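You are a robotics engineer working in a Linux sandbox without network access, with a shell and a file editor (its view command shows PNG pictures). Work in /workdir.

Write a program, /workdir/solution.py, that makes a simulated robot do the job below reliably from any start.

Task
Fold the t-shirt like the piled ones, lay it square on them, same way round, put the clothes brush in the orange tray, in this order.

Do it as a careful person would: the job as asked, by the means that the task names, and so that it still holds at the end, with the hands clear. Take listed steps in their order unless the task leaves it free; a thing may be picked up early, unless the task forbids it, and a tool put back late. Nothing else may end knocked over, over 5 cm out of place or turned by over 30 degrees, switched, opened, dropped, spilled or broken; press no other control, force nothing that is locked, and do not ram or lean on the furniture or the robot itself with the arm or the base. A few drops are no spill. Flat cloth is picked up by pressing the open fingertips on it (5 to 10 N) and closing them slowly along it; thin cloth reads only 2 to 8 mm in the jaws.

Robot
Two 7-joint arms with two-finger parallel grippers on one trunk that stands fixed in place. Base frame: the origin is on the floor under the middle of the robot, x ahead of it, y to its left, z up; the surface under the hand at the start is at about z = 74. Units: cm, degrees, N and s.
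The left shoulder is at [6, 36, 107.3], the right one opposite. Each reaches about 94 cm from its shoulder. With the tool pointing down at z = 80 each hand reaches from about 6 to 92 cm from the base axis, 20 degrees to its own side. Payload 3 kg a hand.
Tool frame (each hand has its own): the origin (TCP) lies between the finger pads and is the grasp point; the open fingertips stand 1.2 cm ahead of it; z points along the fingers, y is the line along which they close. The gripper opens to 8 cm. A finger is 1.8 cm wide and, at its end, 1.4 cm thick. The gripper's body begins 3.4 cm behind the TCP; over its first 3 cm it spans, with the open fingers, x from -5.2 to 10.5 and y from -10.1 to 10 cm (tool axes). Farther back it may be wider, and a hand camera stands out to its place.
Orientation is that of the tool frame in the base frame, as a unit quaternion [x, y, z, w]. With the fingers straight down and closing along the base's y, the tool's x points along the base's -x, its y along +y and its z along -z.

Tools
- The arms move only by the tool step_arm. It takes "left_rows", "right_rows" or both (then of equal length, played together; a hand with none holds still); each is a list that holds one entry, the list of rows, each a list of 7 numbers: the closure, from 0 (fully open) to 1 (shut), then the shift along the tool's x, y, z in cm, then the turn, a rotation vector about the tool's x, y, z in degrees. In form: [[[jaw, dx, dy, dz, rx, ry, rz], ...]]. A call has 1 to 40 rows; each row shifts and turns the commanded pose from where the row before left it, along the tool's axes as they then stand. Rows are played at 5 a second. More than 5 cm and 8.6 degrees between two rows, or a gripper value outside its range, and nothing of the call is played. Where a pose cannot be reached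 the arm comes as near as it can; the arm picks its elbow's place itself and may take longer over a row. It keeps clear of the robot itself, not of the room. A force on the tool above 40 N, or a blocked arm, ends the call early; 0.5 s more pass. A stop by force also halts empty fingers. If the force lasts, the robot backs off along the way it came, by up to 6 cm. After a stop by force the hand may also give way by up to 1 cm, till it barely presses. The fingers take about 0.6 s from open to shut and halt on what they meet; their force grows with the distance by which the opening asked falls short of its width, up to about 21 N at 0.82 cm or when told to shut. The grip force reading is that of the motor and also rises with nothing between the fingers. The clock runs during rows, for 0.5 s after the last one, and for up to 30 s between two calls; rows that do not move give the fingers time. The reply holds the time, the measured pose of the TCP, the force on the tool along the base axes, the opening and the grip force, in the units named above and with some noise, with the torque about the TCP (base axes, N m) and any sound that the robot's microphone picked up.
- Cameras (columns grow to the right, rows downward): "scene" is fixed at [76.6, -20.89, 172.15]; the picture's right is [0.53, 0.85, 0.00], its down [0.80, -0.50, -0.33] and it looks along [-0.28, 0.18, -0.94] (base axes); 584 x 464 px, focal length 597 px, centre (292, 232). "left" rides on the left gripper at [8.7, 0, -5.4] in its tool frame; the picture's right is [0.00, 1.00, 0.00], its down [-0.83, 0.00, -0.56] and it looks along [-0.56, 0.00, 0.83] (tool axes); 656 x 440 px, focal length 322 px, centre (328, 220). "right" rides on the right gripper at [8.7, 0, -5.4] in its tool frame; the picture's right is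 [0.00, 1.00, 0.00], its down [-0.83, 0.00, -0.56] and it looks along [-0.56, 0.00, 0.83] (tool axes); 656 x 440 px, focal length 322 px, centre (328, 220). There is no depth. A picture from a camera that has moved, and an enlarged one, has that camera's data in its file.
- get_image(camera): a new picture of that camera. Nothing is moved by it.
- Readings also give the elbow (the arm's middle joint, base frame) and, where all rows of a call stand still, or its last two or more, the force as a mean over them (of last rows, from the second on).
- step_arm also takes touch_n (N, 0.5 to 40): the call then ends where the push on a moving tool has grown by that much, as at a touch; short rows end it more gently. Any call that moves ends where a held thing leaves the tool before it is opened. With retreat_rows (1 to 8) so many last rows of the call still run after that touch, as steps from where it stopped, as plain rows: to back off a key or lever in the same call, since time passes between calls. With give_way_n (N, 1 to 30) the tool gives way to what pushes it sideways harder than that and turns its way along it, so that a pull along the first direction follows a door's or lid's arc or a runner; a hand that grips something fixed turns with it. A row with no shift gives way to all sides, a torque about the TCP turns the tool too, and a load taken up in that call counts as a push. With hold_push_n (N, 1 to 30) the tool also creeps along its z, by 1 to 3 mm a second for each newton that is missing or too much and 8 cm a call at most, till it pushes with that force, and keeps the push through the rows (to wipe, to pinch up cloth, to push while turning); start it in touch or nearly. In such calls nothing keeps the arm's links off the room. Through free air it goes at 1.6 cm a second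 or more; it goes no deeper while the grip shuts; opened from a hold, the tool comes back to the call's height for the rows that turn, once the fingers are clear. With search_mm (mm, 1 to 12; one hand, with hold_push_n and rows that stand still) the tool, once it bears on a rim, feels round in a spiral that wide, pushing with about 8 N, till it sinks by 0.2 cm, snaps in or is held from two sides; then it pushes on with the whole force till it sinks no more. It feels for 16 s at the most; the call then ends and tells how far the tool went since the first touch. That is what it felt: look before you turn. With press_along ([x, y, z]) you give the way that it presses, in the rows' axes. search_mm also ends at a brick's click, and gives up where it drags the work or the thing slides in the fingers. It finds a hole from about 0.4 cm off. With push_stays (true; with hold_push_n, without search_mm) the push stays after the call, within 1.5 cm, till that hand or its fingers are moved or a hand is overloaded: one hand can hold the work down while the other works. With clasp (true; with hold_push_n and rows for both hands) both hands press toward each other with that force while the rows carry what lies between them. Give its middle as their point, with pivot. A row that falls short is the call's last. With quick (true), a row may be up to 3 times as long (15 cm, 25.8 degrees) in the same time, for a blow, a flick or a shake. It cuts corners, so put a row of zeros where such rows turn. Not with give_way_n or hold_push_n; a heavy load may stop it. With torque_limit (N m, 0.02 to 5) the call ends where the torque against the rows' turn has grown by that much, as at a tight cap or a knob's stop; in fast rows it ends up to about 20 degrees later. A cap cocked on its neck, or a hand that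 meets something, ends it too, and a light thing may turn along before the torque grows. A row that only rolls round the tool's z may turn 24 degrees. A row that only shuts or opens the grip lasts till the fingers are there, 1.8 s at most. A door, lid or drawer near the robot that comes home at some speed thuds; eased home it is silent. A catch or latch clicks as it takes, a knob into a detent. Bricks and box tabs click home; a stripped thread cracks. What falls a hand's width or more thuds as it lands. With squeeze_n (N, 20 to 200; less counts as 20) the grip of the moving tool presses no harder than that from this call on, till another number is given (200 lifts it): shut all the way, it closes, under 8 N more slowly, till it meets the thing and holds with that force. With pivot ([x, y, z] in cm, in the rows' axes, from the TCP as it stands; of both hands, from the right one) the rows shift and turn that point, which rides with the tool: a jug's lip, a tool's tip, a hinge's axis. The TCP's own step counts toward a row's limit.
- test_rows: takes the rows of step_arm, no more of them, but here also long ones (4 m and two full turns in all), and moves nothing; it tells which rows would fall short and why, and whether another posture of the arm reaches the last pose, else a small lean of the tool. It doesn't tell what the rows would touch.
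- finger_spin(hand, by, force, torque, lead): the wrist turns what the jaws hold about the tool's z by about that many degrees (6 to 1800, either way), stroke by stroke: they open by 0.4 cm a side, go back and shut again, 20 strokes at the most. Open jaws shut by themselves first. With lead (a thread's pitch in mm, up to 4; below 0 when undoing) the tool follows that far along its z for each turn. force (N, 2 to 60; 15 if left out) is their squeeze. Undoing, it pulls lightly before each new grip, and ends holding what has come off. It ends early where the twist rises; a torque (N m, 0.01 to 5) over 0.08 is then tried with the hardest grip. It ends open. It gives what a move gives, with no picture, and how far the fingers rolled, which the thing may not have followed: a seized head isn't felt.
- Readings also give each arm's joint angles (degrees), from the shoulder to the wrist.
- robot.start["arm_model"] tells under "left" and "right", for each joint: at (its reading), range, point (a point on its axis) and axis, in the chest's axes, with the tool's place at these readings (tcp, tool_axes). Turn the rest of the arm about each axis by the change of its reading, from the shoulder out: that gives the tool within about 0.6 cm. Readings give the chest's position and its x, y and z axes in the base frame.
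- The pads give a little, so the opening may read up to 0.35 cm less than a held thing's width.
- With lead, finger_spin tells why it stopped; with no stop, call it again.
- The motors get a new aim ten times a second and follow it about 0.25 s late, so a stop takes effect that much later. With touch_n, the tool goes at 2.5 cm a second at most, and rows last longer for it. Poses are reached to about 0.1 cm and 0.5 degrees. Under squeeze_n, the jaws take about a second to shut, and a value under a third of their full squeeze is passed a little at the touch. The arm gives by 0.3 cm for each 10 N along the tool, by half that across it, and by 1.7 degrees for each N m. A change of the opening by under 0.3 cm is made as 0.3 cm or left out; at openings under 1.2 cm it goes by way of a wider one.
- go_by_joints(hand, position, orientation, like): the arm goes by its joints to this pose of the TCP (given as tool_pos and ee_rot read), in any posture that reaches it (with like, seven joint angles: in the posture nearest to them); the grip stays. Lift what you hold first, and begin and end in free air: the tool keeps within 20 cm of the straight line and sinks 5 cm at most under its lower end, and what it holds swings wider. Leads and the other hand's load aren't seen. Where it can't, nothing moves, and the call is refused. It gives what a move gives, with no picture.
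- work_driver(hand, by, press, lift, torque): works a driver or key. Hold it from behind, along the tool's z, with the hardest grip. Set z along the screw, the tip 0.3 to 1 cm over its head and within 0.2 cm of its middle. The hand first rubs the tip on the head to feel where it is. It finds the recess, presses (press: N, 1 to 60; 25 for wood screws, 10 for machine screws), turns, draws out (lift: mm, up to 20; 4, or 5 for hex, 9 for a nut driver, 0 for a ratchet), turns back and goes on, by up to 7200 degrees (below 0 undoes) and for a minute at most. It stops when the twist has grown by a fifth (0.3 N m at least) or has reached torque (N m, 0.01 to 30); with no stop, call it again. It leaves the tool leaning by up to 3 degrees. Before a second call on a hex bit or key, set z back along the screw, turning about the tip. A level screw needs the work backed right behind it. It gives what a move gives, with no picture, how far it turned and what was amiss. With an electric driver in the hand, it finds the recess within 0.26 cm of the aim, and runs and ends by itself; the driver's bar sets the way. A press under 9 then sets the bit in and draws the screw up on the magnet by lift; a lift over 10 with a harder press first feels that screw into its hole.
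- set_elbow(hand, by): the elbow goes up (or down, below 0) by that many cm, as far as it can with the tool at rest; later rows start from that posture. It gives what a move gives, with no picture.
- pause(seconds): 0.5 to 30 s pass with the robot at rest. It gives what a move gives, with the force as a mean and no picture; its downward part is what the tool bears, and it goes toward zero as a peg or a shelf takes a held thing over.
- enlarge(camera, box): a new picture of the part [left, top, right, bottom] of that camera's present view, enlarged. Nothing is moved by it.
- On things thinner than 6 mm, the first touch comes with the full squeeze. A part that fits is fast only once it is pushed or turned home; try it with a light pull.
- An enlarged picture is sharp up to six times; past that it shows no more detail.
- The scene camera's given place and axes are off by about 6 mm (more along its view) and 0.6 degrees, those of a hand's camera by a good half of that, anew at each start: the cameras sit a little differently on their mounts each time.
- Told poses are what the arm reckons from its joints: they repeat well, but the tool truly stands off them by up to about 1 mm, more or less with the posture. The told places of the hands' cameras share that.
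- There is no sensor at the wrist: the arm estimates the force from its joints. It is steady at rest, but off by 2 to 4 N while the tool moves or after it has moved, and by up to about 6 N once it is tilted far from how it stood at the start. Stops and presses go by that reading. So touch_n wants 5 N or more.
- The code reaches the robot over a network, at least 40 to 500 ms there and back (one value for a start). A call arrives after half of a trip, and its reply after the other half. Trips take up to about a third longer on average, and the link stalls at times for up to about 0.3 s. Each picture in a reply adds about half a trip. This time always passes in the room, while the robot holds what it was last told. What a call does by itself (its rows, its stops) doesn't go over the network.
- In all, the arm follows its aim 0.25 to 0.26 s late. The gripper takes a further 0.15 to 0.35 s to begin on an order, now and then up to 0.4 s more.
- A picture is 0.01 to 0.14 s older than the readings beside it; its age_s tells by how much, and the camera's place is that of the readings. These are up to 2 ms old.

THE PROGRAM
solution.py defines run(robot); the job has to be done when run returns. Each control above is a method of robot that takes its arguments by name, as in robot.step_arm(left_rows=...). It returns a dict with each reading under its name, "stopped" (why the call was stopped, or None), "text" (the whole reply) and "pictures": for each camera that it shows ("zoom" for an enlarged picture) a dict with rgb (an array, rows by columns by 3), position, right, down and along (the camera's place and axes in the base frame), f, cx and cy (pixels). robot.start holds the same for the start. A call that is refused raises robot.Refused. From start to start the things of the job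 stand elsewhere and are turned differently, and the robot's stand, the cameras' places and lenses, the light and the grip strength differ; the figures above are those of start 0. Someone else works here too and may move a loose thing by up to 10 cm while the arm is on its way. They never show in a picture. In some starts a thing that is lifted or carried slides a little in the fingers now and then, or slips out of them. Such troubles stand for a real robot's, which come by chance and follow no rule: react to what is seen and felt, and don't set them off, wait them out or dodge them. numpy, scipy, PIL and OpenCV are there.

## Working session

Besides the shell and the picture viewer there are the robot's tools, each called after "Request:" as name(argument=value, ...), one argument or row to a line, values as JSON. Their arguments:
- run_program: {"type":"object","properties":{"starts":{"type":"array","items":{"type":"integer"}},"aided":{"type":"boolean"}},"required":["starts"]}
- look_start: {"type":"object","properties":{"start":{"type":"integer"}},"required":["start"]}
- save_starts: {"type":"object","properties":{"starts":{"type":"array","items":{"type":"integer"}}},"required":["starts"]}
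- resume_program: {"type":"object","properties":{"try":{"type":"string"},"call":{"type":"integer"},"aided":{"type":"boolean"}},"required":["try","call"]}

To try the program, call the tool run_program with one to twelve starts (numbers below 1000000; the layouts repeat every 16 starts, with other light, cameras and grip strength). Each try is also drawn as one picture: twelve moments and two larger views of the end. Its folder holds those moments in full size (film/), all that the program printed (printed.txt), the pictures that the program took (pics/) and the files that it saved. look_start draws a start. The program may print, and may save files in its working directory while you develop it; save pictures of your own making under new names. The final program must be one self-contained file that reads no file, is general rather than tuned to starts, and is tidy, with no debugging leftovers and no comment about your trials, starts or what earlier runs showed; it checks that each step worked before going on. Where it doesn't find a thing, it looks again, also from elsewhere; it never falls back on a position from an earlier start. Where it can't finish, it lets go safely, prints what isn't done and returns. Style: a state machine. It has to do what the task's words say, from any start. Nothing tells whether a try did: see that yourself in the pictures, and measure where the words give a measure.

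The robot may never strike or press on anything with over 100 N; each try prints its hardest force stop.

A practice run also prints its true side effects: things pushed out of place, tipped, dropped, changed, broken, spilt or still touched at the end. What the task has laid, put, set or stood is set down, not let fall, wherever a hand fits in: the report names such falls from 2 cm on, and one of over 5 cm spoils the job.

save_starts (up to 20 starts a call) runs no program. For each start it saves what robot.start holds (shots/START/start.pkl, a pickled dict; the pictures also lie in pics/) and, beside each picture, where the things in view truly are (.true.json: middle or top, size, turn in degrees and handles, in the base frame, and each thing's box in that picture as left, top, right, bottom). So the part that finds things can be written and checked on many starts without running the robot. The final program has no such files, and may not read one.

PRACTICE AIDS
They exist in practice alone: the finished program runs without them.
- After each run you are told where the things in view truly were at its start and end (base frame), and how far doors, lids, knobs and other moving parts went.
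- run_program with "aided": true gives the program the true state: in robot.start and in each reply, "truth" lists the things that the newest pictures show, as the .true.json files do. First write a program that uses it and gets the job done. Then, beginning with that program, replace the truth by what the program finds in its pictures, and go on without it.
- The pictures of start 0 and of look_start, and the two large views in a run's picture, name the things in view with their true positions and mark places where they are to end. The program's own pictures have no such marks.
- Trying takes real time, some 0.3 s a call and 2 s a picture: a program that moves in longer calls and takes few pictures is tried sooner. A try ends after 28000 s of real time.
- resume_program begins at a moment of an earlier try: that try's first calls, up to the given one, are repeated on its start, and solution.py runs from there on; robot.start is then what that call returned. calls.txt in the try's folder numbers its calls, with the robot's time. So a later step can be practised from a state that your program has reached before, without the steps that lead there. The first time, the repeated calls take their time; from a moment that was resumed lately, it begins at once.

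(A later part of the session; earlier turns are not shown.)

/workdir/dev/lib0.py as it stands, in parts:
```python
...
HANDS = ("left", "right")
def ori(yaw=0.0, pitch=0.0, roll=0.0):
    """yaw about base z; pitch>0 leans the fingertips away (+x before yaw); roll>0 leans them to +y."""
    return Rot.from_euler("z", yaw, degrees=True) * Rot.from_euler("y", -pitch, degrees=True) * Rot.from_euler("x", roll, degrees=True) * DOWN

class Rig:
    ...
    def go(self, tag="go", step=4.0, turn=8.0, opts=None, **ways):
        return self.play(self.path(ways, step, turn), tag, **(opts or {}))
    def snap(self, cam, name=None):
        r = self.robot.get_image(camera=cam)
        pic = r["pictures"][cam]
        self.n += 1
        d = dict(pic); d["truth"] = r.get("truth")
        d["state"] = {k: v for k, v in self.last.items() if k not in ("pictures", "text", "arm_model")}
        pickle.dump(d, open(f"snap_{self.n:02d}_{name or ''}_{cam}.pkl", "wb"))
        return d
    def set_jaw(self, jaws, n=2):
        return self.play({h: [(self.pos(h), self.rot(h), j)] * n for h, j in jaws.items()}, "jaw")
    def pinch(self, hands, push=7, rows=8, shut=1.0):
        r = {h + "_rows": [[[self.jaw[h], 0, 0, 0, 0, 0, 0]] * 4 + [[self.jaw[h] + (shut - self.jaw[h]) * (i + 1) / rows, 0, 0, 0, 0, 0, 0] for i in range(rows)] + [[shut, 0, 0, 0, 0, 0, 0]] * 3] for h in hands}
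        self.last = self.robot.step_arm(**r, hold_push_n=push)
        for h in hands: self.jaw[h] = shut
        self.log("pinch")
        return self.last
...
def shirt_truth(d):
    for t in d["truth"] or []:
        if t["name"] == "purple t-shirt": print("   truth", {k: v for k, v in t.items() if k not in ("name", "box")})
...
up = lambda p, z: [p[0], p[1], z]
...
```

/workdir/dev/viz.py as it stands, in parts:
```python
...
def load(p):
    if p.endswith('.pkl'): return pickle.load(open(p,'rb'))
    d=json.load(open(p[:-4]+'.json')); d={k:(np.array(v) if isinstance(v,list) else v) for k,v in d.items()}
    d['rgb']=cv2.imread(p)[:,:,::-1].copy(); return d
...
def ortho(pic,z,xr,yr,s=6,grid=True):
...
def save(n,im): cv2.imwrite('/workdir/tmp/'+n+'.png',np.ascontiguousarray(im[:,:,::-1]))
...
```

```bash
cd /workdir; ls; ls dev runs; cat dev/lib0.py
```

```text
dev
pics
runs
shots
solution.py
start0
tmp
dev:
e1.py
e10.py
e11.py
e12.py
e2.py
e3.py
e4.py
e5.py
e6.py
e7.py
e8.py
e9.py
lib0.py
sheet.py
viz.py

runs:
002_start1
003_start9
004_start9
005_start0
005_start1
005_start12
005_start13
005_start15
005_start3
005_start4
005_start8
006_start9
007_start9
008_start9
009_start9
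010_start9
011_start9
012_start9
013_start9
014_start9
import math, time, pickle
import numpy as np
import cv2
from scipy.spatial.transform import Rotation as Rot, Slerp

DOWN = Rot.from_matrix(np.diag([-1.0, 1.0, -1.0]))
HANDS = ("left", "right")

def ori(yaw=0.0, pitch=0.0, roll=0.0):
    """yaw about base z; pitch>0 leans the fingertips away (+x before yaw); roll>0 leans them to +y."""
    return Rot.from_euler("z", yaw, degrees=True) * Rot.from_euler("y", -pitch, degrees=True) * Rot.from_euler("x", roll, degrees=True) * DOWN

class Rig:
    def __init__(self, robot):
        self.robot = robot
        self.last = robot.start
        self.jaw = {h: (0.0 if robot.start[h + "_grip_width"] > 7 else 1.0 if robot.start[h + "_grip_width"] < 1.2 else 1-robot.start[h + "_grip_width"]/8) for h in HANDS}
        self.n = 0
    def pos(self, h): return np.array(self.last[h + "_tool_pos"], float)
    def rot(self, h): return Rot.from_quat(self.last[h + "_ee_rot"])
    def log(self, tag):
        r = self.last
        print(f"[{tag}] t={r['time_s']} stop={r.get('stopped')}", *[f"{h[0]}:{r[h+'_tool_pos']} Fz={r[h+'_force'][2]} w={r[h+'_grip_width']} j={[round(a) for a in r[h+'_joint angles']]}".replace(", ",",") for h in HANDS], flush=True)
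    def rows(self, h, poses):
        p, q = self.pos(h), self.rot(h)
        out = []
        for (p1, q1, jaw) in poses:
            out.append([float(jaw), *map(float, q.inv().apply(p1 - p)), *map(float, (q.inv() * q1).as_rotvec(degrees=True))])
            p, q = p1, q1
        return out
    def play(self, tracks, tag="", **kw):
        n = max(len(t) for t in tracks.values())
        tracks = {h: list(t) + [t[-1]] * (n - len(t)) for h, t in tracks.items()}
        rows = {h: self.rows(h, t) for h, t in tracks.items()}
        for i in range(0, n, 40):
            self.last = self.robot.step_arm(**{h + "_rows": [r[i:i + 40]] for h, r in rows.items()}, **kw)
            if self.last["stopped"]: break
        for h, t in tracks.items(): self.jaw[h] = t[-1][2]
        self.log(tag)
        return self.last
    def path(self, ways, step=4.0, turn=8.0):
        """ways: hand -> list of (pos, rot or None)"""
        cur = {h: (self.pos(h), self.rot(h)) for h in ways}
        out = {h: [] for h in ways}
        for k in range(max(len(w) for w in ways.values())):
            goal = {}
            for h, w in ways.items():
                g = w[min(k, len(w) - 1)]
                goal[h] = (np.array(g[0], float), g[1] if g[1] is not None else cur[h][1])
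            n = max(max(1, math.ceil(np.linalg.norm(goal[h][0] - cur[h][0]) / step), math.ceil(np.degrees((cur[h][1].inv() * goal[h][1]).magnitude()) / turn)) for h in ways)
            for h in ways:
                rv = (cur[h][1].inv() * goal[h][1]).as_rotvec()
                for i in range(1, n + 1):
                    out[h].append((cur[h][0] + (goal[h][0] - cur[h][0]) * i / n, cur[h][1] * Rot.from_rotvec(rv * i / n), self.jaw[h]))
            cur = goal
        return out
    def go(self, tag="go", step=4.0, turn=8.0, opts=None, **ways):
        return self.play(self.path(ways, step, turn), tag, **(opts or {}))
    def snap(self, cam, name=None):
        r = self.robot.get_image(camera=cam)
        pic = r["pictures"][cam]
        self.n += 1
        d = dict(pic); d["truth"] = r.get("truth")
        d["state"] = {k: v for k, v in self.last.items() if k not in ("pictures", "text", "arm_model")}
        pickle.dump(d, open(f"snap_{self.n:02d}_{name or ''}_{cam}.pkl", "wb"))
        return d
    def set_jaw(self, jaws, n=2):
        return self.play({h: [(self.pos(h), self.rot(h), j)] * n for h, j in jaws.items()}, "jaw")
    def pinch(self, hands, push=7, rows=8, shut=1.0):
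        r = {h + "_rows": [[[self.jaw[h], 0, 0, 0, 0, 0, 0]] * 4 + [[self.jaw[h] + (shut - self.jaw[h]) * (i + 1) / rows, 0, 0, 0, 0, 0, 0] for i in range(rows)] + [[shut, 0, 0, 0, 0, 0, 0]] * 3] for h in hands}
        self.last = self.robot.step_arm(**r, hold_push_n=push)
        for h in hands: self.jaw[h] = shut
        self.log("pinch")
        return self.last
T0 = time.time()
_log = Rig.log
def _log2(self, tag):
    print(f"({time.time()-T0:.0f}s)", end=" "); _log(self, tag)
Rig.log = _log2
def shirt_truth(d):
    for t in d["truth"] or []:
        if t["name"] == "purple t-shirt": print("   truth", {k: v for k, v in t.items() if k not in ("name", "box")})
SHOULDER = {"left": np.array([6.0, 36.0, 107.3]), "right": np.array([6.0, -36.0, 107.3])}
def lean(h, p, yaw, least=0.0, limit=68.0):
    """Tool orientation with the given yaw, leaning outward just enough to reach p."""
    d = np.asarray(p, float) - SHOULDER[h]
    r = math.hypot(d[0], d[1])
    best, bd = least, 1e9
    for a in np.arange(least, 101, 1.0):
        s, c = math.sin(math.radians(a)), math.cos(math.radians(a))
        w = math.hypot(r - 8.8 * c - 20.7 * s, d[2] + 20.7 * c - 8.8 * s)
        if w < bd: best, bd = a, w
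        if w <= limit: break
    axis = np.array([d[1], -d[0], 0]) / r
    return Rot.from_rotvec(axis * math.radians(best)) * ori(yaw)
def pinch2(self, hands, push=7, rows=8, shut=1.0, wait=3):
    r = {h + "_rows": [[[self.jaw[h], 0, 0, 0, 0, 0, 0]] * wait + [[self.jaw[h] + (shut - self.jaw[h]) * (i + 1) / rows, 0.004 * (-1) ** i, 0, 0, 0, 0, 0] for i in range(rows)] + [[shut, 0, 0, 0, 0, 0, 0]] * 2] for h in hands}
    self.last = self.robot.step_arm(**r, hold_push_n=push)
    for h in hands: self.jaw[h] = shut
    self.log("pinch")
    return self.last
Rig.pinch = pinch2
up = lambda p, z: [p[0], p[1], z]
def W(h, p, yaw, **k): return (p, lean(h, p, yaw, **k))
def pinch3(self, hands, push=7, rows=2, shut=1.0, wait=2, **kw):
    r = {h + "_rows": [[[self.jaw[h], 0, 0, 0, 0, 0, 0]] * wait + [[self.jaw[h] + (shut - self.jaw[h]) * (i + 1) / rows, 0, 0, 0, 0, 0, 0] for i in range(rows)]] for h in hands}
    self.last = self.robot.step_arm(**r, hold_push_n=push, **kw)
    for h in hands: self.jaw[h] = shut
    self.log("pinch")
    return self.last
Rig.pinch = pinch3
def pile_truth(d):
    for t in d["truth"] or []:
        if t["name"].startswith("folded"): print("   pile", t["centre"], t["yaw"], t["tilt"])
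_play = Rig.play
def play2(self, tracks, tag="", **kw):
    r = _play(self, tracks, tag, **kw)
    if any(np.linalg.norm(self.pos(h) - t[-1][0]) > 1.5 for h, t in tracks.items()):
        print("   SHORT:", [l for l in r["text"].split("\n") if not l.startswith(("left_", "right_", "chest", "time_s", "left joints", "right joints"))])
    return r
Rig.play = play2
def test(self, **ways):
    tr = self.path(ways, 15, 25)
    rows = {h + "_rows": [self.rows(h, t)] for h, t in tr.items()}
    try:
        r = self.robot.test_rows(**rows)
        print("   test:", len(list(tr.values())[0]), "rows;", r["text"][:900], [k for k in r if k != "text"][:8])
    except Exception as e:
        print("   refused", e)
Rig.test = test
def zoom(self, P, half=60, name=""):
    pic = self.robot.start["pictures"]["scene"] if "scene" in self.robot.start.get("pictures", {}) else self.scene
    d = np.asarray(P, float) - pic["position"]; z = d @ pic["along"]
    u, v = pic["cx"] + pic["f"] * (d @ pic["right"]) / z, pic["cy"] + pic["f"] * (d @ pic["down"]) / z
    u = min(max(u, half * 1.25), 584 - half * 1.25); v = min(max(v, half), 464 - half)
    r = self.robot.enlarge(camera="scene", box=[int(u - half * 1.25), int(v - half), int(u + half * 1.25), int(v + half)])
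    self.n += 1
    pickle.dump(dict(r["pictures"]["zoom"]), open(f"snap_{self.n:02d}_{name}_zoom.pkl", "wb"))
Rig.zoom = zoom
def pinch4(self, hands, push=7, shut=1.0, shift=0.0, **kw):
    r = {h + "_rows": [[[self.jaw[h], 0, 0, 0, 0, 0, 0], [shut, 0, shift, 0, 0, 0, 0]] + ([[shut, 0, 0, 0, 0, 0, 0]] * 4 if shift else [])] for h in hands}
    self.last = self.robot.step_arm(**r, hold_push_n=push, **kw)
    for h in hands: self.jaw[h] = shut
    self.log("pinch")
    return self.last
Rig.pinch = pinch4
```

```bash
cd /workdir; cat dev/viz.py; cat dev/sheet.py; for i in 7 10 11 12; do echo "=== e$i"; cat dev/e$i.py; done
```

```text
import pickle, glob, sys, json, numpy as np, cv2
def load(p):
    if p.endswith('.pkl'): return pickle.load(open(p,'rb'))
    d=json.load(open(p[:-4]+'.json')); d={k:(np.array(v) if isinstance(v,list) else v) for k,v in d.items()}
    d['rgb']=cv2.imread(p)[:,:,::-1].copy(); return d
def proj(pic,P):
    d=np.asarray(P,float)-pic['position']
    z=d@pic['along']; z=np.where(z>1e-3,z,1e-3)
    return np.stack([pic['cx']+pic['f']*(d@pic['right'])/z, pic['cy']+pic['f']*(d@pic['down'])/z],-1)
def ortho(pic,z,xr,yr,s=6,grid=True):
    # picture up = +x, picture left = +y
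    xs=np.arange(xr[1],xr[0],-1/s); ys=np.arange(yr[1],yr[0],-1/s)
    X,Y=np.meshgrid(xs,ys,indexing='ij')
    uv=(proj(pic,np.stack([X,Y,np.full_like(X,z)],-1))-0.5).astype(np.float32)
    im=cv2.remap(pic['rgb'],uv[...,0],uv[...,1],cv2.INTER_CUBIC)
    if grid:
        o=im.copy()
        for x in range(int(np.ceil(xr[0]/10))*10,int(xr[1])+1,10):
            r=int(round((xr[1]-x)*s)); cv2.line(o,(0,r),(im.shape[1],r),(0,255,255),1)
        for y in range(int(np.ceil(yr[0]/10))*10,int(yr[1])+1,10):
            c=int(round((yr[1]-y)*s)); cv2.line(o,(c,0),(c,im.shape[0]),(0,255,255),1)
        im=cv2.addWeighted(im,.75,o,.25,0)
        for x in range(int(np.ceil(xr[0]/10))*10,int(xr[1])+1,10): cv2.putText(im,str(x),(0,int((xr[1]-x)*s)+4),0,.38,(255,0,0),1)
        for y in range(int(np.ceil(yr[0]/10))*10,int(yr[1])+1,10): cv2.putText(im,str(y),(int((yr[1]-y)*s)-10,10),0,.38,(255,0,0),1)
    return im
def save(n,im): cv2.imwrite('/workdir/tmp/'+n+'.png',np.ascontiguousarray(im[:,:,::-1]))
def tile(ims,cols,w=None,labels=None):
    if w: ims=[cv2.resize(i,(w,int(i.shape[0]*w/i.shape[1])),interpolation=cv2.INTER_AREA) for i in ims]
    H=max(i.shape[0] for i in ims); W=max(i.shape[1] for i in ims)
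    rows=(len(ims)+cols-1)//cols
    out=np.zeros((rows*H,cols*W,3),np.uint8)
    for k,i in enumerate(ims):
        r,c=divmod(k,cols); out[r*H:r*H+i.shape[0],c*W:c*W+i.shape[1]]=i
        if labels: cv2.putText(out,str(labels[k]),(c*W+18,r*H+28),0,.55,(255,255,0),2)
    return out
import sys,glob
from viz import *
run=glob.glob(f'/workdir/runs/{int(sys.argv[1]):03d}_*')[0]
fs=sorted(glob.glob(run+'/snap_*.pkl'))
cols=int(sys.argv[2]); w=int(sys.argv[3])
if len(sys.argv)>4:
    sel=[int(x) for x in sys.argv[4].split(',')]; fs=[f for s in sel for f in fs if int(f.split('snap_')[1].split('_')[0])==s]
save('a',tile([load(f)['rgb'] for f in fs],cols,w,[f.split('snap_')[1][:-4] for f in fs]))
=== e7
def run(robot):
    g = Rig(robot)
    g.jaw = {"left": 0.4, "right": 0.4}
    L, R = np.array([37.2, -10.5, 0]), np.array([42.7, -44.5, 0])
    g.go(step=5, turn=8.5, left=[(up(L, 88), ori(5)), (up(L, 75.6), None)], right=[(up(R, 88), ori(94)), (up(R, 75.6), None)])
    g.pinch(HANDS)
    def pair(pts):
        return dict(left=[W("left", [x, y, z], 0) for x, y, z, d in pts], right=[W("right", [x, y - 34.0, z + d], 90) for x, y, z, d in pts])
    g.go(step=4, **pair([(42, -10, 90, 0), (48, -5, 115, 3), (55, -2, 132, 4.5), (64, -2, 142, 4.5), (70, -2, 142, 4.5), (74, -2, 142, 4.5)]))
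    g.snap("left")
    g.go(step=3, **pair([(72, -2, 137, 4.5), (58, -2, 124, 4.5), (40, -2, 104, 4.5), (34, -2, 92, 2)]))
    g.go(step=4, left=[([36, 4, 88], ori(0))], right=[([40, -29, 80], ori(90))])
    g.set_jaw({"right": 0.4}, 1)
    g.go(step=5, turn=8.5, left=[([36, 10, 88], ori(-45))], right=[([44, -30, 95], ori(45)), ([56, -25, 108], ori(0, -5))])
    shirt_truth(g.snap("right")); g.snap("scene")
=== e10
def run(robot):
    g = Rig(robot)
    R = np.array([76.0, -10.3, 0])
    g.jaw["right"] = 0.3
    g.go(step=5, turn=8.5, right=[(up(R, 90), ori(83)), (up(R, 75.55), None)])
    g.pinch(["right"])
    yl, yr = 11.0, -50.0
    def pair(pts, **k):
        return dict(left=[W("left", [x, yl, z], -88, **k) for x, z in pts], right=[W("right", [x, yr, z], 0, **k) for x, z in pts])
    g.go(step=4, left=[([36, 10, 92], ori(-50)), ([42, 10, 104], ori(-70)), W("left", [52, yl, 126], -88), W("left", [57, yl, 131], -88), W("left", [59, yl, 131], -88)],
         right=[(up(R + [-2, -2, 0], 84), None), ([68, -32, 104], ori(40)), W("right", [60, yr + 2, 126], 0), W("right", [59, yr, 131], 0), W("right", [59, yr, 131], 0)])
    robot.pause(seconds=0.6)
    shirt_truth(g.snap("left"))
    g.go(step=2.5, **pair([(57, 127), (43, 116), (31, 106), (33, 103), (42, 97), (52, 88), (59, 80), (62, 76.2)]))
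    shirt_truth(g.snap("left"))
    g.set_jaw({"left": 0.6, "right": 0.6}, 1)
    g.go(step=5, turn=8.5, left=[([63, yl, 84], None), ([45, 30, 110], ori(0, -10))], right=[([63, yr, 84], None), ([48, -20, 122], ori(0, -20))])
    shirt_truth(g.snap("right")); g.snap("scene")
=== e11
def run(robot):
    g = Rig(robot)
    L, R = np.array([39.0, 11.4, 0]), np.array([60.8, 10.2, 0])
    g.jaw = {"left": 0.35, "right": 0.35}
    g.test(left=[(up(L, 95), ori(0, 20)), (up(L, 76), None)], right=[(up(R + [0, -15, 0], 105), ori(90)), (up(R, 95), ori(175)), (up(R, 76), None)])
    g.go(step=5, turn=8.5, left=[(up(L + [-3, 8, 0], 95), ori(0, 20)), (up(L, 88), None), (up(L, 76.2), None)], right=[(up(R + [0, -15, 0], 105), ori(90)), (up(R, 88), ori(175)), (up(R, 76.0), None)])
    if abs(g.pos("left")[2] - 76) > 1: return
    g.pinch(HANDS)
    hw = 11.0
    def pair(pts, **k):
        out = dict(left=[], right=[])
        for x, y, z, a in pts:
            d = np.array([math.sin(math.radians(a)), -math.cos(math.radians(a)), 0]) * hw
            c = np.array([x, y, z])
            out["left"].append(W("left", c - d, a - 90, least=20 * a / 90))
            out["right"].append(W("right", c + d, a + 90 - 5 * a / 90))
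        return out
    g.go(step=4, **pair([(50, 8, 86, 90), (50, 0, 110, 85), (52, -10, 130, 60), (56, -18, 142, 25), (62, -22, 143, 0), (68, -24, 143, 0)]))
    robot.pause(seconds=0.6)
    shirt_truth(g.snap("left")); g.snap("scene")
    g.go(step=3, **pair([(67, -24, 139, 0), (50, -24, 125, 0), (33, -24, 110, 0), (36, -24, 106, 0), (50, -24, 96, 0), (62, -24, 84, 0), (68, -24, 78.2, 0)]))
    g.set_jaw({"left": 0.6, "right": 0.6}, 1)
    g.go(step=5, turn=8.5, left=[([69, -13, 86], None), ([45, 30, 110], ori(0, -10))], right=[([69, -35, 86], None), ([50, -26, 112], ori(0, -20))])
    shirt_truth(g.snap("right")); g.snap("scene")
=== e12
def run(robot):
    g = Rig(robot)
    L, R = np.array([34.6, -20.7, 0]), np.array([60.8, -20.7, 0])
    g.jaw = {"left": 0.25, "right": 0.25}
    g.go(step=5, turn=8.5, right=[(up(R + [0, -15, 0], 105), ori(90)), (up(R, 88), ori(180))])
    for pitch in (0, 15, 30):
        g.test(left=[(up(L + [0, 25, 0], 95), ori(0, pitch)), (up(L, 88), None), (up(L, 76), None)], right=[(up(R, 88), None), (up(R, 88), None), (up(R, 76), None)])
    for roll in (-15, -30):
        g.test(left=[(up(L + [0, 25, 0], 95), ori(0, 10, roll)), (up(L, 88), None), (up(L, 76), None)], right=[(up(R, 88), None), (up(R, 88), None), (up(R, 76), None)])
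    for y in (-15,-10,-5):
        g.test(left=[([34.6, y+25, 95], ori(0, 10)), ([34.6, y, 88], None), ([34.6, y, 76], None)], right=[([60.8,y,88], None), ([60.8,y,88], None), ([60.8,y,76], None)])
```

View /workdir/start0/pics/000_scene.png

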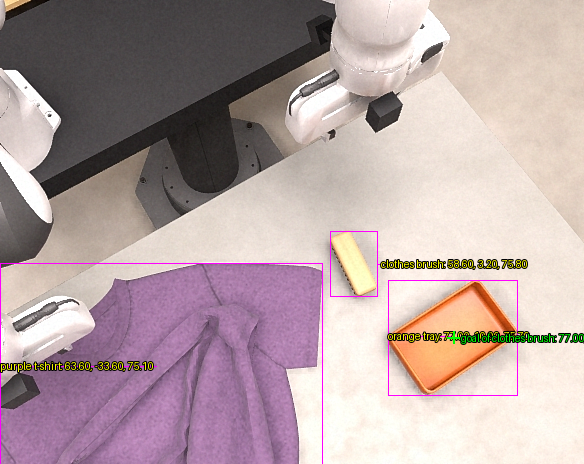

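```bash
cd /workdir; ls runs/012_start9 runs/005_start0 runs/003_start9 runs/004_start9; cat runs/012_start9/calls.txt | tail -30; cat runs/012_start9/printed.txt | cut -c1-400 | tail -20
```

```text
runs/003_start9:
calls.txt
film
film.png
pics
printed.txt
snap_01__left.pkl
snap_02__right.pkl
snap_03__left.pkl
snap_04__right.pkl
snap_05__scene.pkl
snap_06__right.pkl
snap_07__right.pkl
solution.py

runs/004_start9:
calls.txt
film
film.png
pics
printed.txt
snap_01__left.pkl
snap_02__right.pkl
snap_03__left.pkl
snap_04__right.pkl
snap_05__left.pkl
snap_06__right.pkl
snap_07__scene.pkl
snap_08__left.pkl
snap_09__right.pkl
snap_10__scene.pkl
solution.py

runs/005_start0:
calls.txt
film
film.png
pics
printed.txt
snap_01__right.pkl
solution.py

runs/012_start9:
calls.txt
film
film.png
pics
printed.txt
snap_01__left.pkl
snap_02__left.pkl
snap_03__right.pkl
snap_04__scene.pkl
solution.py
1 3.9 s step_arm
2 11.3 s step_arm
3 17.4 s step_arm
4 17.9 s get_image
5 24.8 s step_arm
6 27.1 s step_arm
7 29.5 s step_arm
8 32.7 s step_arm
9 33.1 s get_image
10 33.5 s get_image
11 37.3 s step_arm
12 43.3 s step_arm
13 48.5 s step_arm
14 50.0 s pause
15 50.3 s get_image
16 59.0 s step_arm
17 59.3 s get_image
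18 60.9 s step_arm
19 64.3 s step_arm
20 64.6 s get_image
21 65.1 s get_image
(34s) [go] t=37.3 stop=None l:[35.99, 10.02, 87.93] F=[1.3, -0.1, -0.7] w=0.42 r:[76.01, -10.53, 75.53] F=[0.4, -1.9, 2.2] w=5.61
(84s) [pinch] t=43.3 stop=None l:[35.98, 10.02, 87.94] F=[1.1, 0.0, -0.4] w=0.42 r:[75.99, -10.46, 75.43] F=[0.3, -1.2, 7.1] w=0.44
(126s) [go] t=48.5 stop=None l:[58.89, 11.02, 131.1] F=[0.7, 0.7, -0.4] w=0.42 r:[58.79, -49.66, 130.87] F=[0.3, -0.8, -0.2] w=0.33
   truth {'centre': [59.2, -16.0, 110.1], 'corners': [[62.9, -52.2, 125.9], [61.2, 15.4, 108.6], [57.0, 13.0, 124.4], [57.1, -51.5, 91.9]], 'top_z': 131.1, 'own_corners': [[57.1, -51.5, 91.9], [62.4, -52.5, 124.6], [61.3, 2.8, 108.9], [55.1, 1.3, 80.8]], 'lies_open': 0.14, 'neck': [59.5, 13.1, 116.1]}
(196s) [go] t=59.0 stop=stopped in row 37 (right hand): the force on the tool passed its limit at 40 N (the readings are from after the stop); the commanded pose is now the measured one l:[61.95, 10.86, 76.28] F=[0.6, 1.7, -0.6] w=0.42 r:[61.79, -50.07, 76.36] F=[-1.4, -1.0, 3.3] w=0.33
   truth {'centre': [48.4, -16.7, 74.7], 'corners': [[65.7, -50.9, 74.2], [62.0, 12.1, 75.0], [37.0, 13.5, 76.2], [32.5, -52.6, 74.4]], 'top_z': 76.6, 'own_corners': [[41.6, -52.5, 74.2], [61.9, -51.8, 74.1], [43.9, 2.0, 75.0], [54.2, 0.3, 74.4]], 'lies_open': 0.55, 'neck': [48.8, 13.3, 74.2]}
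(213s) [jaw] t=60.9 stop=None l:[61.92, 10.85, 76.28] F=[1.7, 1.8, -1.1] w=3.21 r:[61.74, -50.11, 76.36] F=[-1.9, -1.2, 2.5] w=3.23
(224s) [go] t=64.3 stop=None l:[44.93, 30.03, 109.92] F=[0.9, 1.1, -0.2] w=3.21 r:[48.0, -20.09, 121.98] F=[-1.9, -2.0, -0.8] w=3.23
   truth {'centre': [48.3, -16.7, 74.7], 'corners': [[65.7, -50.4, 75.5], [62.8, 11.7, 75.4], [36.9, 13.5, 76.1], [32.5, -52.6, 74.4]], 'top_z': 76.6, 'own_corners': [[41.6, -52.5, 74.2], [61.9, -51.4, 74.2], [43.8, 2.0, 74.9], [54.2, 0.2, 74.4]], 'lies_open': 0.55, 'neck': [48.6, 13.3, 74.2]}
```

View /workdir/runs/012_start9/film.png

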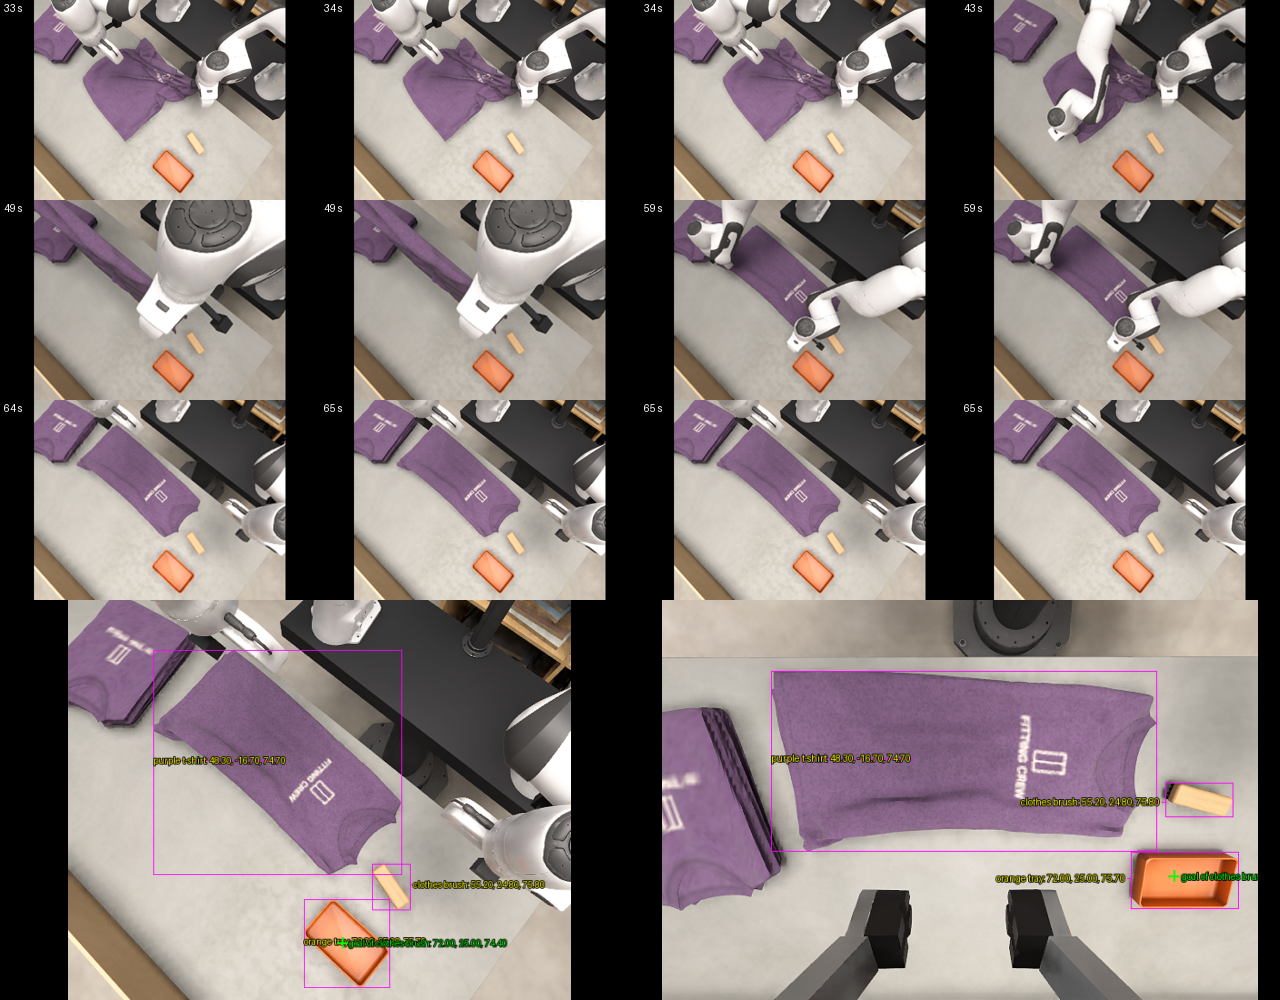

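```bash
cd /workdir/dev; python -c "
from viz import *
d=load('/workdir/runs/012_start9/snap_03__right.pkl')
save('a',ortho(d,74.6,(22,90),(-95,35),9))
"
```

```text
(no output)
```

View /workdir/tmp/a.png

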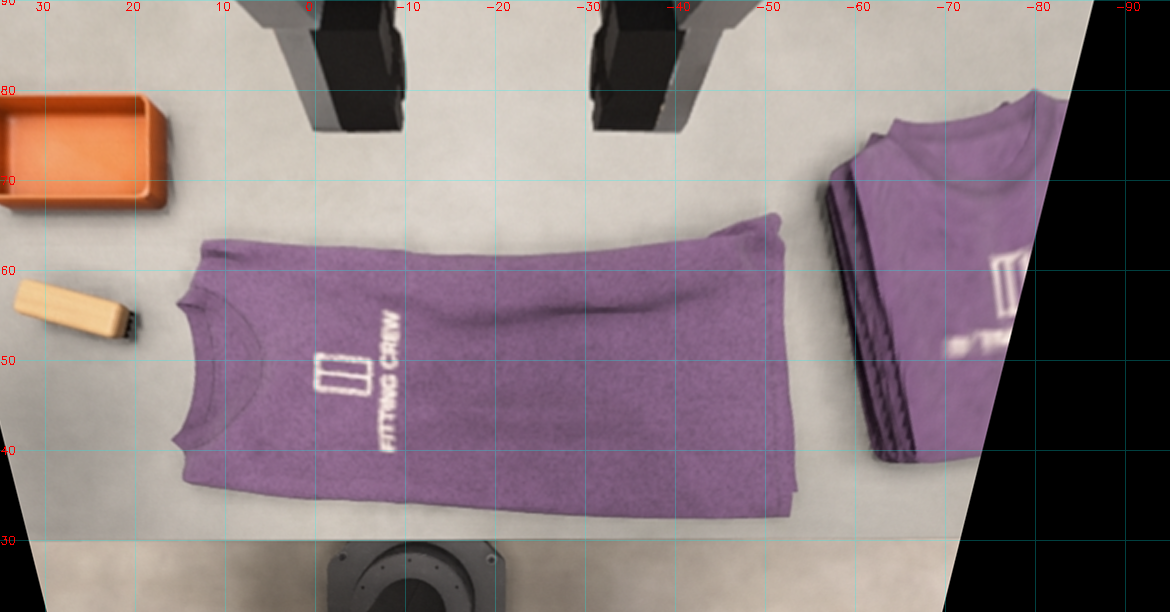

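```bash
cd /workdir; cat > dev/e13.py <<'EOF'
def run(robot):
    g = Rig(robot)
    L, R = np.array([34.8, -20.7, 0]), np.array([60.3, -20.7, 0])
    g.jaw = {"left": 0.25, "right": 0.25}
    g.go(step=5, turn=8.5, left=[(up(L + [0, 35, 0], 100), ori(0, 5)), (up(L, 86), ori(0, 0)), (up(L, 76.0), None)],
         right=[(up(R + [0, -15, 0], 105), ori(90)), (up(R, 86), ori(178)), (up(R, 76.0), None)])
    g.pinch(HANDS)
    hw = 12.75
    def pair(pts, **k):
        out = dict(left=[], right=[])
        for x, y, z, a, p in pts:
            d = np.array([math.sin(math.radians(a)), -math.cos(math.radians(a)), 0]) * hw
            c = np.array([x, y, z])
            tilt = Rot.from_euler("y", -p, degrees=True)
            out["left"].append((c - d, tilt * ori(a - 90)))
            out["right"].append((c + d, tilt * ori(a + 90 - 2 * a / 90)))
        return out
    g.go(step=3, **pair([(47.5, -20.7, 90, 90, 0), (47.5, -20.7, 113, 90, 0)]))
    g.snap("scene"); shirt_truth(g.snap("left"))
    g.go(step=3, turn=6, **pair([(52, -20.7, 113, 60, 0), (58, -20.7, 113, 30, 0), (64, -20.7, 113, 0, 0)]))
    g.snap("scene"); shirt_truth(g.snap("left"))
    g.go(step=2.5, **pair([(68, -20.7, 113, 0, 0), (67, -20.7, 108, 0, 0), (60, -20.7, 100, 0, 10), (48, -20.7, 88, 0, 25), (38, -20.7, 80, 0, 30), (35, -20.7, 77.2, 0, 30)]))
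    g.snap("scene")
    g.set_jaw({"left": 0.5, "right": 0.5}, 1)
    g.go(step=5, turn=8.5, left=[([33, -8, 86], None), ([45, 30, 110], ori(0, -10))], right=[([33, -33.5, 86], None), ([48, -26, 115], ori(0, -20))])
    shirt_truth(g.snap("right")); g.snap("scene")
EOF
cat dev/lib0.py dev/e13.py > solution.py
```

```text
(no output)
```

Request:
resume_program(
  try="012_start9",
  call=21,
  aided=true,
)

```text
start 9: the program ran to its end; ended at 89 s after 14 calls; force stops 0; side effects: none; picture: runs/015_start9/film.png
truly, at the start (base frame, cm): purple t-shirt middle [56.8, -19.4, 75.1], its own corners (two of the hem, then the upper outer ends) [[55.0, -5.6, 77.4], [86.7, -15.1, 74.2], [47.6, 11.1, 74.1], [57.4, -52.8, 74.1]], the middle of its top edge [35.2, -25.2, 74.2], 53% lying open; clothes brush middle [55.2, 24.8, 75.8], turned 75.0 degrees; crew tray top [72.0, 25.0, 74.4], turned -90.0 degrees; orange tray middle [72.0, 25.0, 75.7], turned -90.0 degrees
truly, at the end (base frame, cm): purple t-shirt middle [50.0, -20.3, 76.6], its own corners (two of the hem, then the upper outer ends) [[43.8, -35.5, 74.2], [63.2, -34.0, 74.2], [49.5, -19.1, 75.1], [52.2, -18.0, 74.3]], the middle of its top edge [55.2, -3.7, 74.2], 30% lying open; clothes brush middle [55.2, 24.8, 75.8], turned 75.0 degrees; crew tray top [72.0, 25.0, 74.4], turned -90.0 degrees
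0.68 j=[44,40,-26,119,36,29,-187]
(86s) [go] t=79.5 stop=None l:[34.88,-20.63,95.92] Fz=-0.4 w=0.24 j=[34,25,32,106,-15,54,73] r:[60.04,-20.63,98.3] Fz=-0.2 w=0.66 j=[58,11,-43,122,9,50,-169]
   SHORT: ['left hand out of reach, approached as far as the arm can: row 8 (row 8: the arm would meet the other arm; short by 2.3 cm and 0.0 degrees)', 'stops so far: 1, the hardest at 40 N']
   truth {'centre': [48.7, -19.5, 81.6], 'corners': [[66.2, -35.0, 74.2], [65.2, -3.9, 74.9], [39.9, 0.4, 75.3], [33.5, -37.9, 75.0]], 'top_z': 98.5, 'own_corners': [[42.5, -37.3, 74.2], [62.3, -36.0, 74.2], [45.8, -15.7, 75.2], [53.1, -16.6, 74.4]], 'lies_open': 0.32, 'neck': [51.1, -1.0, 74.2]}
(103s) [go] t=81.7 stop=None l:[35.27,-20.26,97.01] Fz=-0.2 w=0.24 j=[34,24,32,106,-15,55,70] r:[60.53,-21.58,100.37] Fz=-0.5 w=0.66 j=[58,10,-44,120,8,53,-164]
   SHORT: ['left hand out of reach, approached as far as the arm can: row 1 (row 1: the arm would meet the other arm; short by 1.5 cm and 2.0 degrees)', 'stops so far: 1, the hardest at 40 N']
   truth {'centre': [49.6, -20.1, 82.6], 'corners': [[66.5, -33.7, 75.3], [66.9, -7.3, 74.2], [41.4, -0.7, 74.5], [34.6, -37.1, 75.1]], 'top_z': 100.6, 'own_corners': [[43.5, -36.0, 74.2], [63.1, -34.1, 74.1], [48.1, -18.7, 75.8], [52.1, -18.0, 74.5]], 'lies_open': 0.3, 'neck': [54.2, -3.3, 74.2]}
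(120s) [go] t=83.8 stop=None l:[36.63,-19.74,97.72] Fz=-0.1 w=0.24 j=[32,24,32,104,-15,56,65] r:[60.91,-22.34,101.15] Fz=-1.4 w=0.66 j=[61,10,-48,119,9,54,-161]
   SHORT: ['left hand out of reach, approached as far as the arm can: row 1 (row 1: the arm would meet the other arm; short by 0.8 cm and 2.0 degrees)', 'stops so far: 1, the hardest at 40 N']
(135s) [jaw] t=85.6 stop=None l:[36.72,-19.71,97.7] Fz=0.0 w=4.05 j=[32,24,32,104,-15,56,65] r:[60.92,-22.32,101.16] Fz=-0.4 w=3.96 j=[61,10,-48,119,9,54,-161]
(145s) [go] t=87.9 stop=None l:[35.64,-16.38,94.46] Fz=0.7 w=4.05 j=[30,21,32,114,-14,49,64] r:[57.0,-23.89,98.94] Fz=0.2 w=3.96 j=[97,30,-89,127,36,58,-181]
   SHORT: ['right hand out of reach, approached as far as the arm can: row 2 (row 2: the arm would meet the other arm; short by 4.8 cm and 0.0 degrees)', 'stops so far: 1, the hardest at 40 N']
   truth {'centre': [50.0, -20.3, 76.6], 'corners': [[67.7, -8.6, 74.3], [42.0, -0.6, 74.5], [34.9, -36.9, 75.1], [67.2, -33.1, 74.2]], 'top_z': 88.9, 'own_corners': [[43.8, -35.5, 74.2], [63.2, -34.0, 74.2], [49.5, -19.1, 75.1], [52.2, -18.0, 74.3]], 'lies_open': 0.3, 'neck': [55.2, -3.7, 74.2]}
```

```bash
cd /workdir; head -4 runs/015_start9/printed.txt | cut -c1-400
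```

```text
(10s) [go] t=71.1 stop=None l:[34.8,-20.79,76.24] Fz=0.2 w=6.01 j=[41,46,23,104,-28,35,81] r:[60.39,-20.77,75.96] Fz=0.1 w=6.05 j=[45,40,-27,120,36,29,-187]
(63s) [pinch] t=77.1 stop=None l:[34.79,-20.94,75.68] Fz=6.6 w=0.24 j=[42,46,22,104,-29,35,81] r:[60.45,-20.8,75.61] Fz=7.0 w=0.68 j=[44,40,-26,119,36,29,-187]
(86s) [go] t=79.5 stop=None l:[34.88,-20.63,95.92] Fz=-0.4 w=0.24 j=[34,25,32,106,-15,54,73] r:[60.04,-20.63,98.3] Fz=-0.2 w=0.66 j=[58,11,-43,122,9,50,-169]
   SHORT: ['left hand out of reach, approached as far as the arm can: row 8 (row 8: the arm would meet the other arm; short by 2.3 cm and 0.0 degrees)', 'stops so far: 1, the hardest at 40 N']
```

View /workdir/runs/015_start9/film.png

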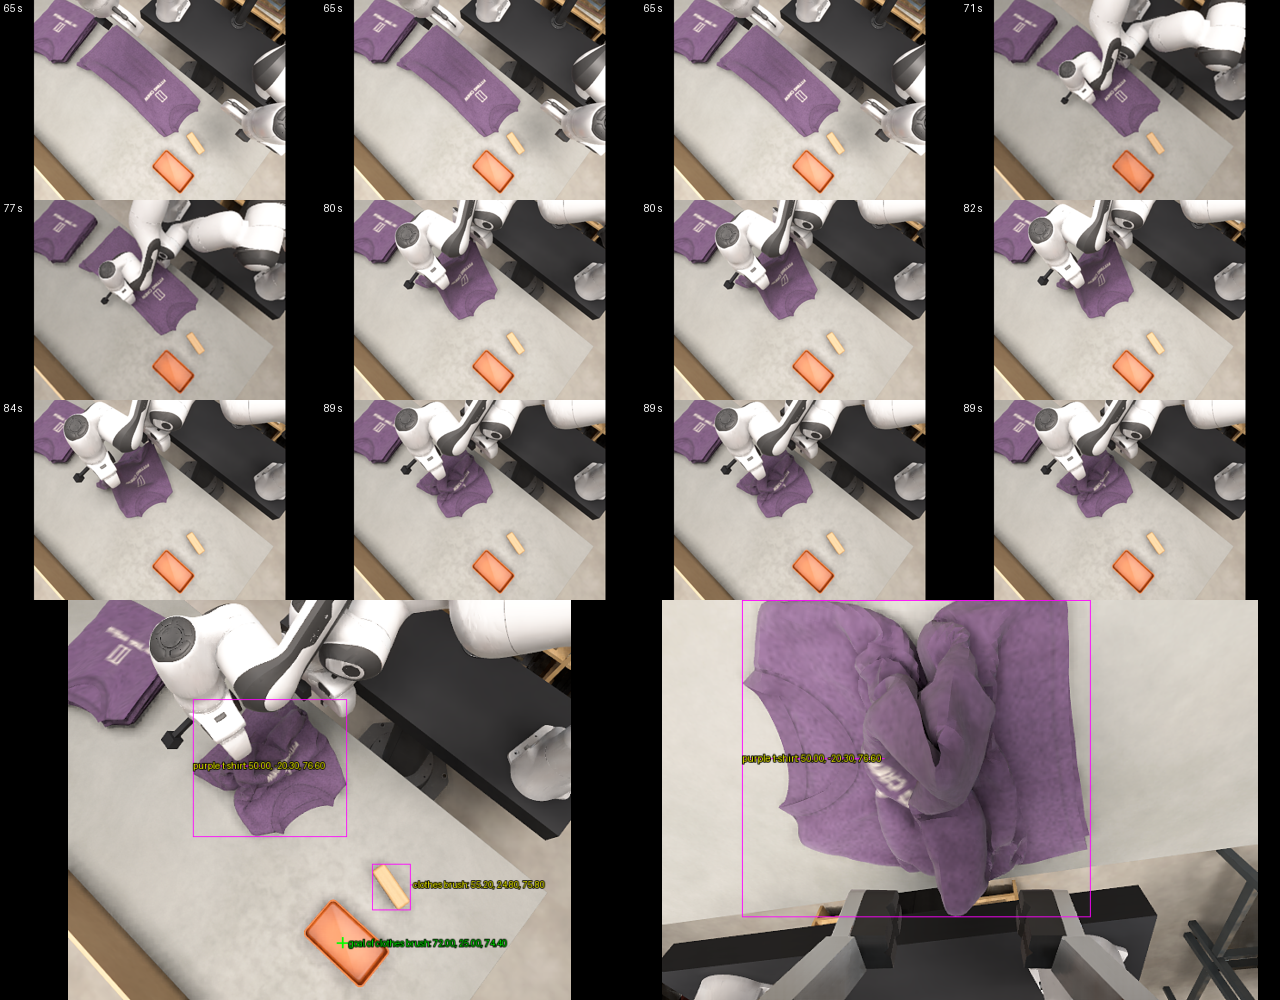

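```bash
cd /workdir/dev; ls ../runs/015_start9; python sheet.py 15 3 560 1,2,3,4,5,6
```

```text
calls.txt
film
film.png
pics
printed.txt
snap_01__scene.pkl
snap_02__left.pkl
snap_03__scene.pkl
snap_04__left.pkl
snap_05__scene.pkl
snap_06__right.pkl
snap_07__scene.pkl
solution.py
```

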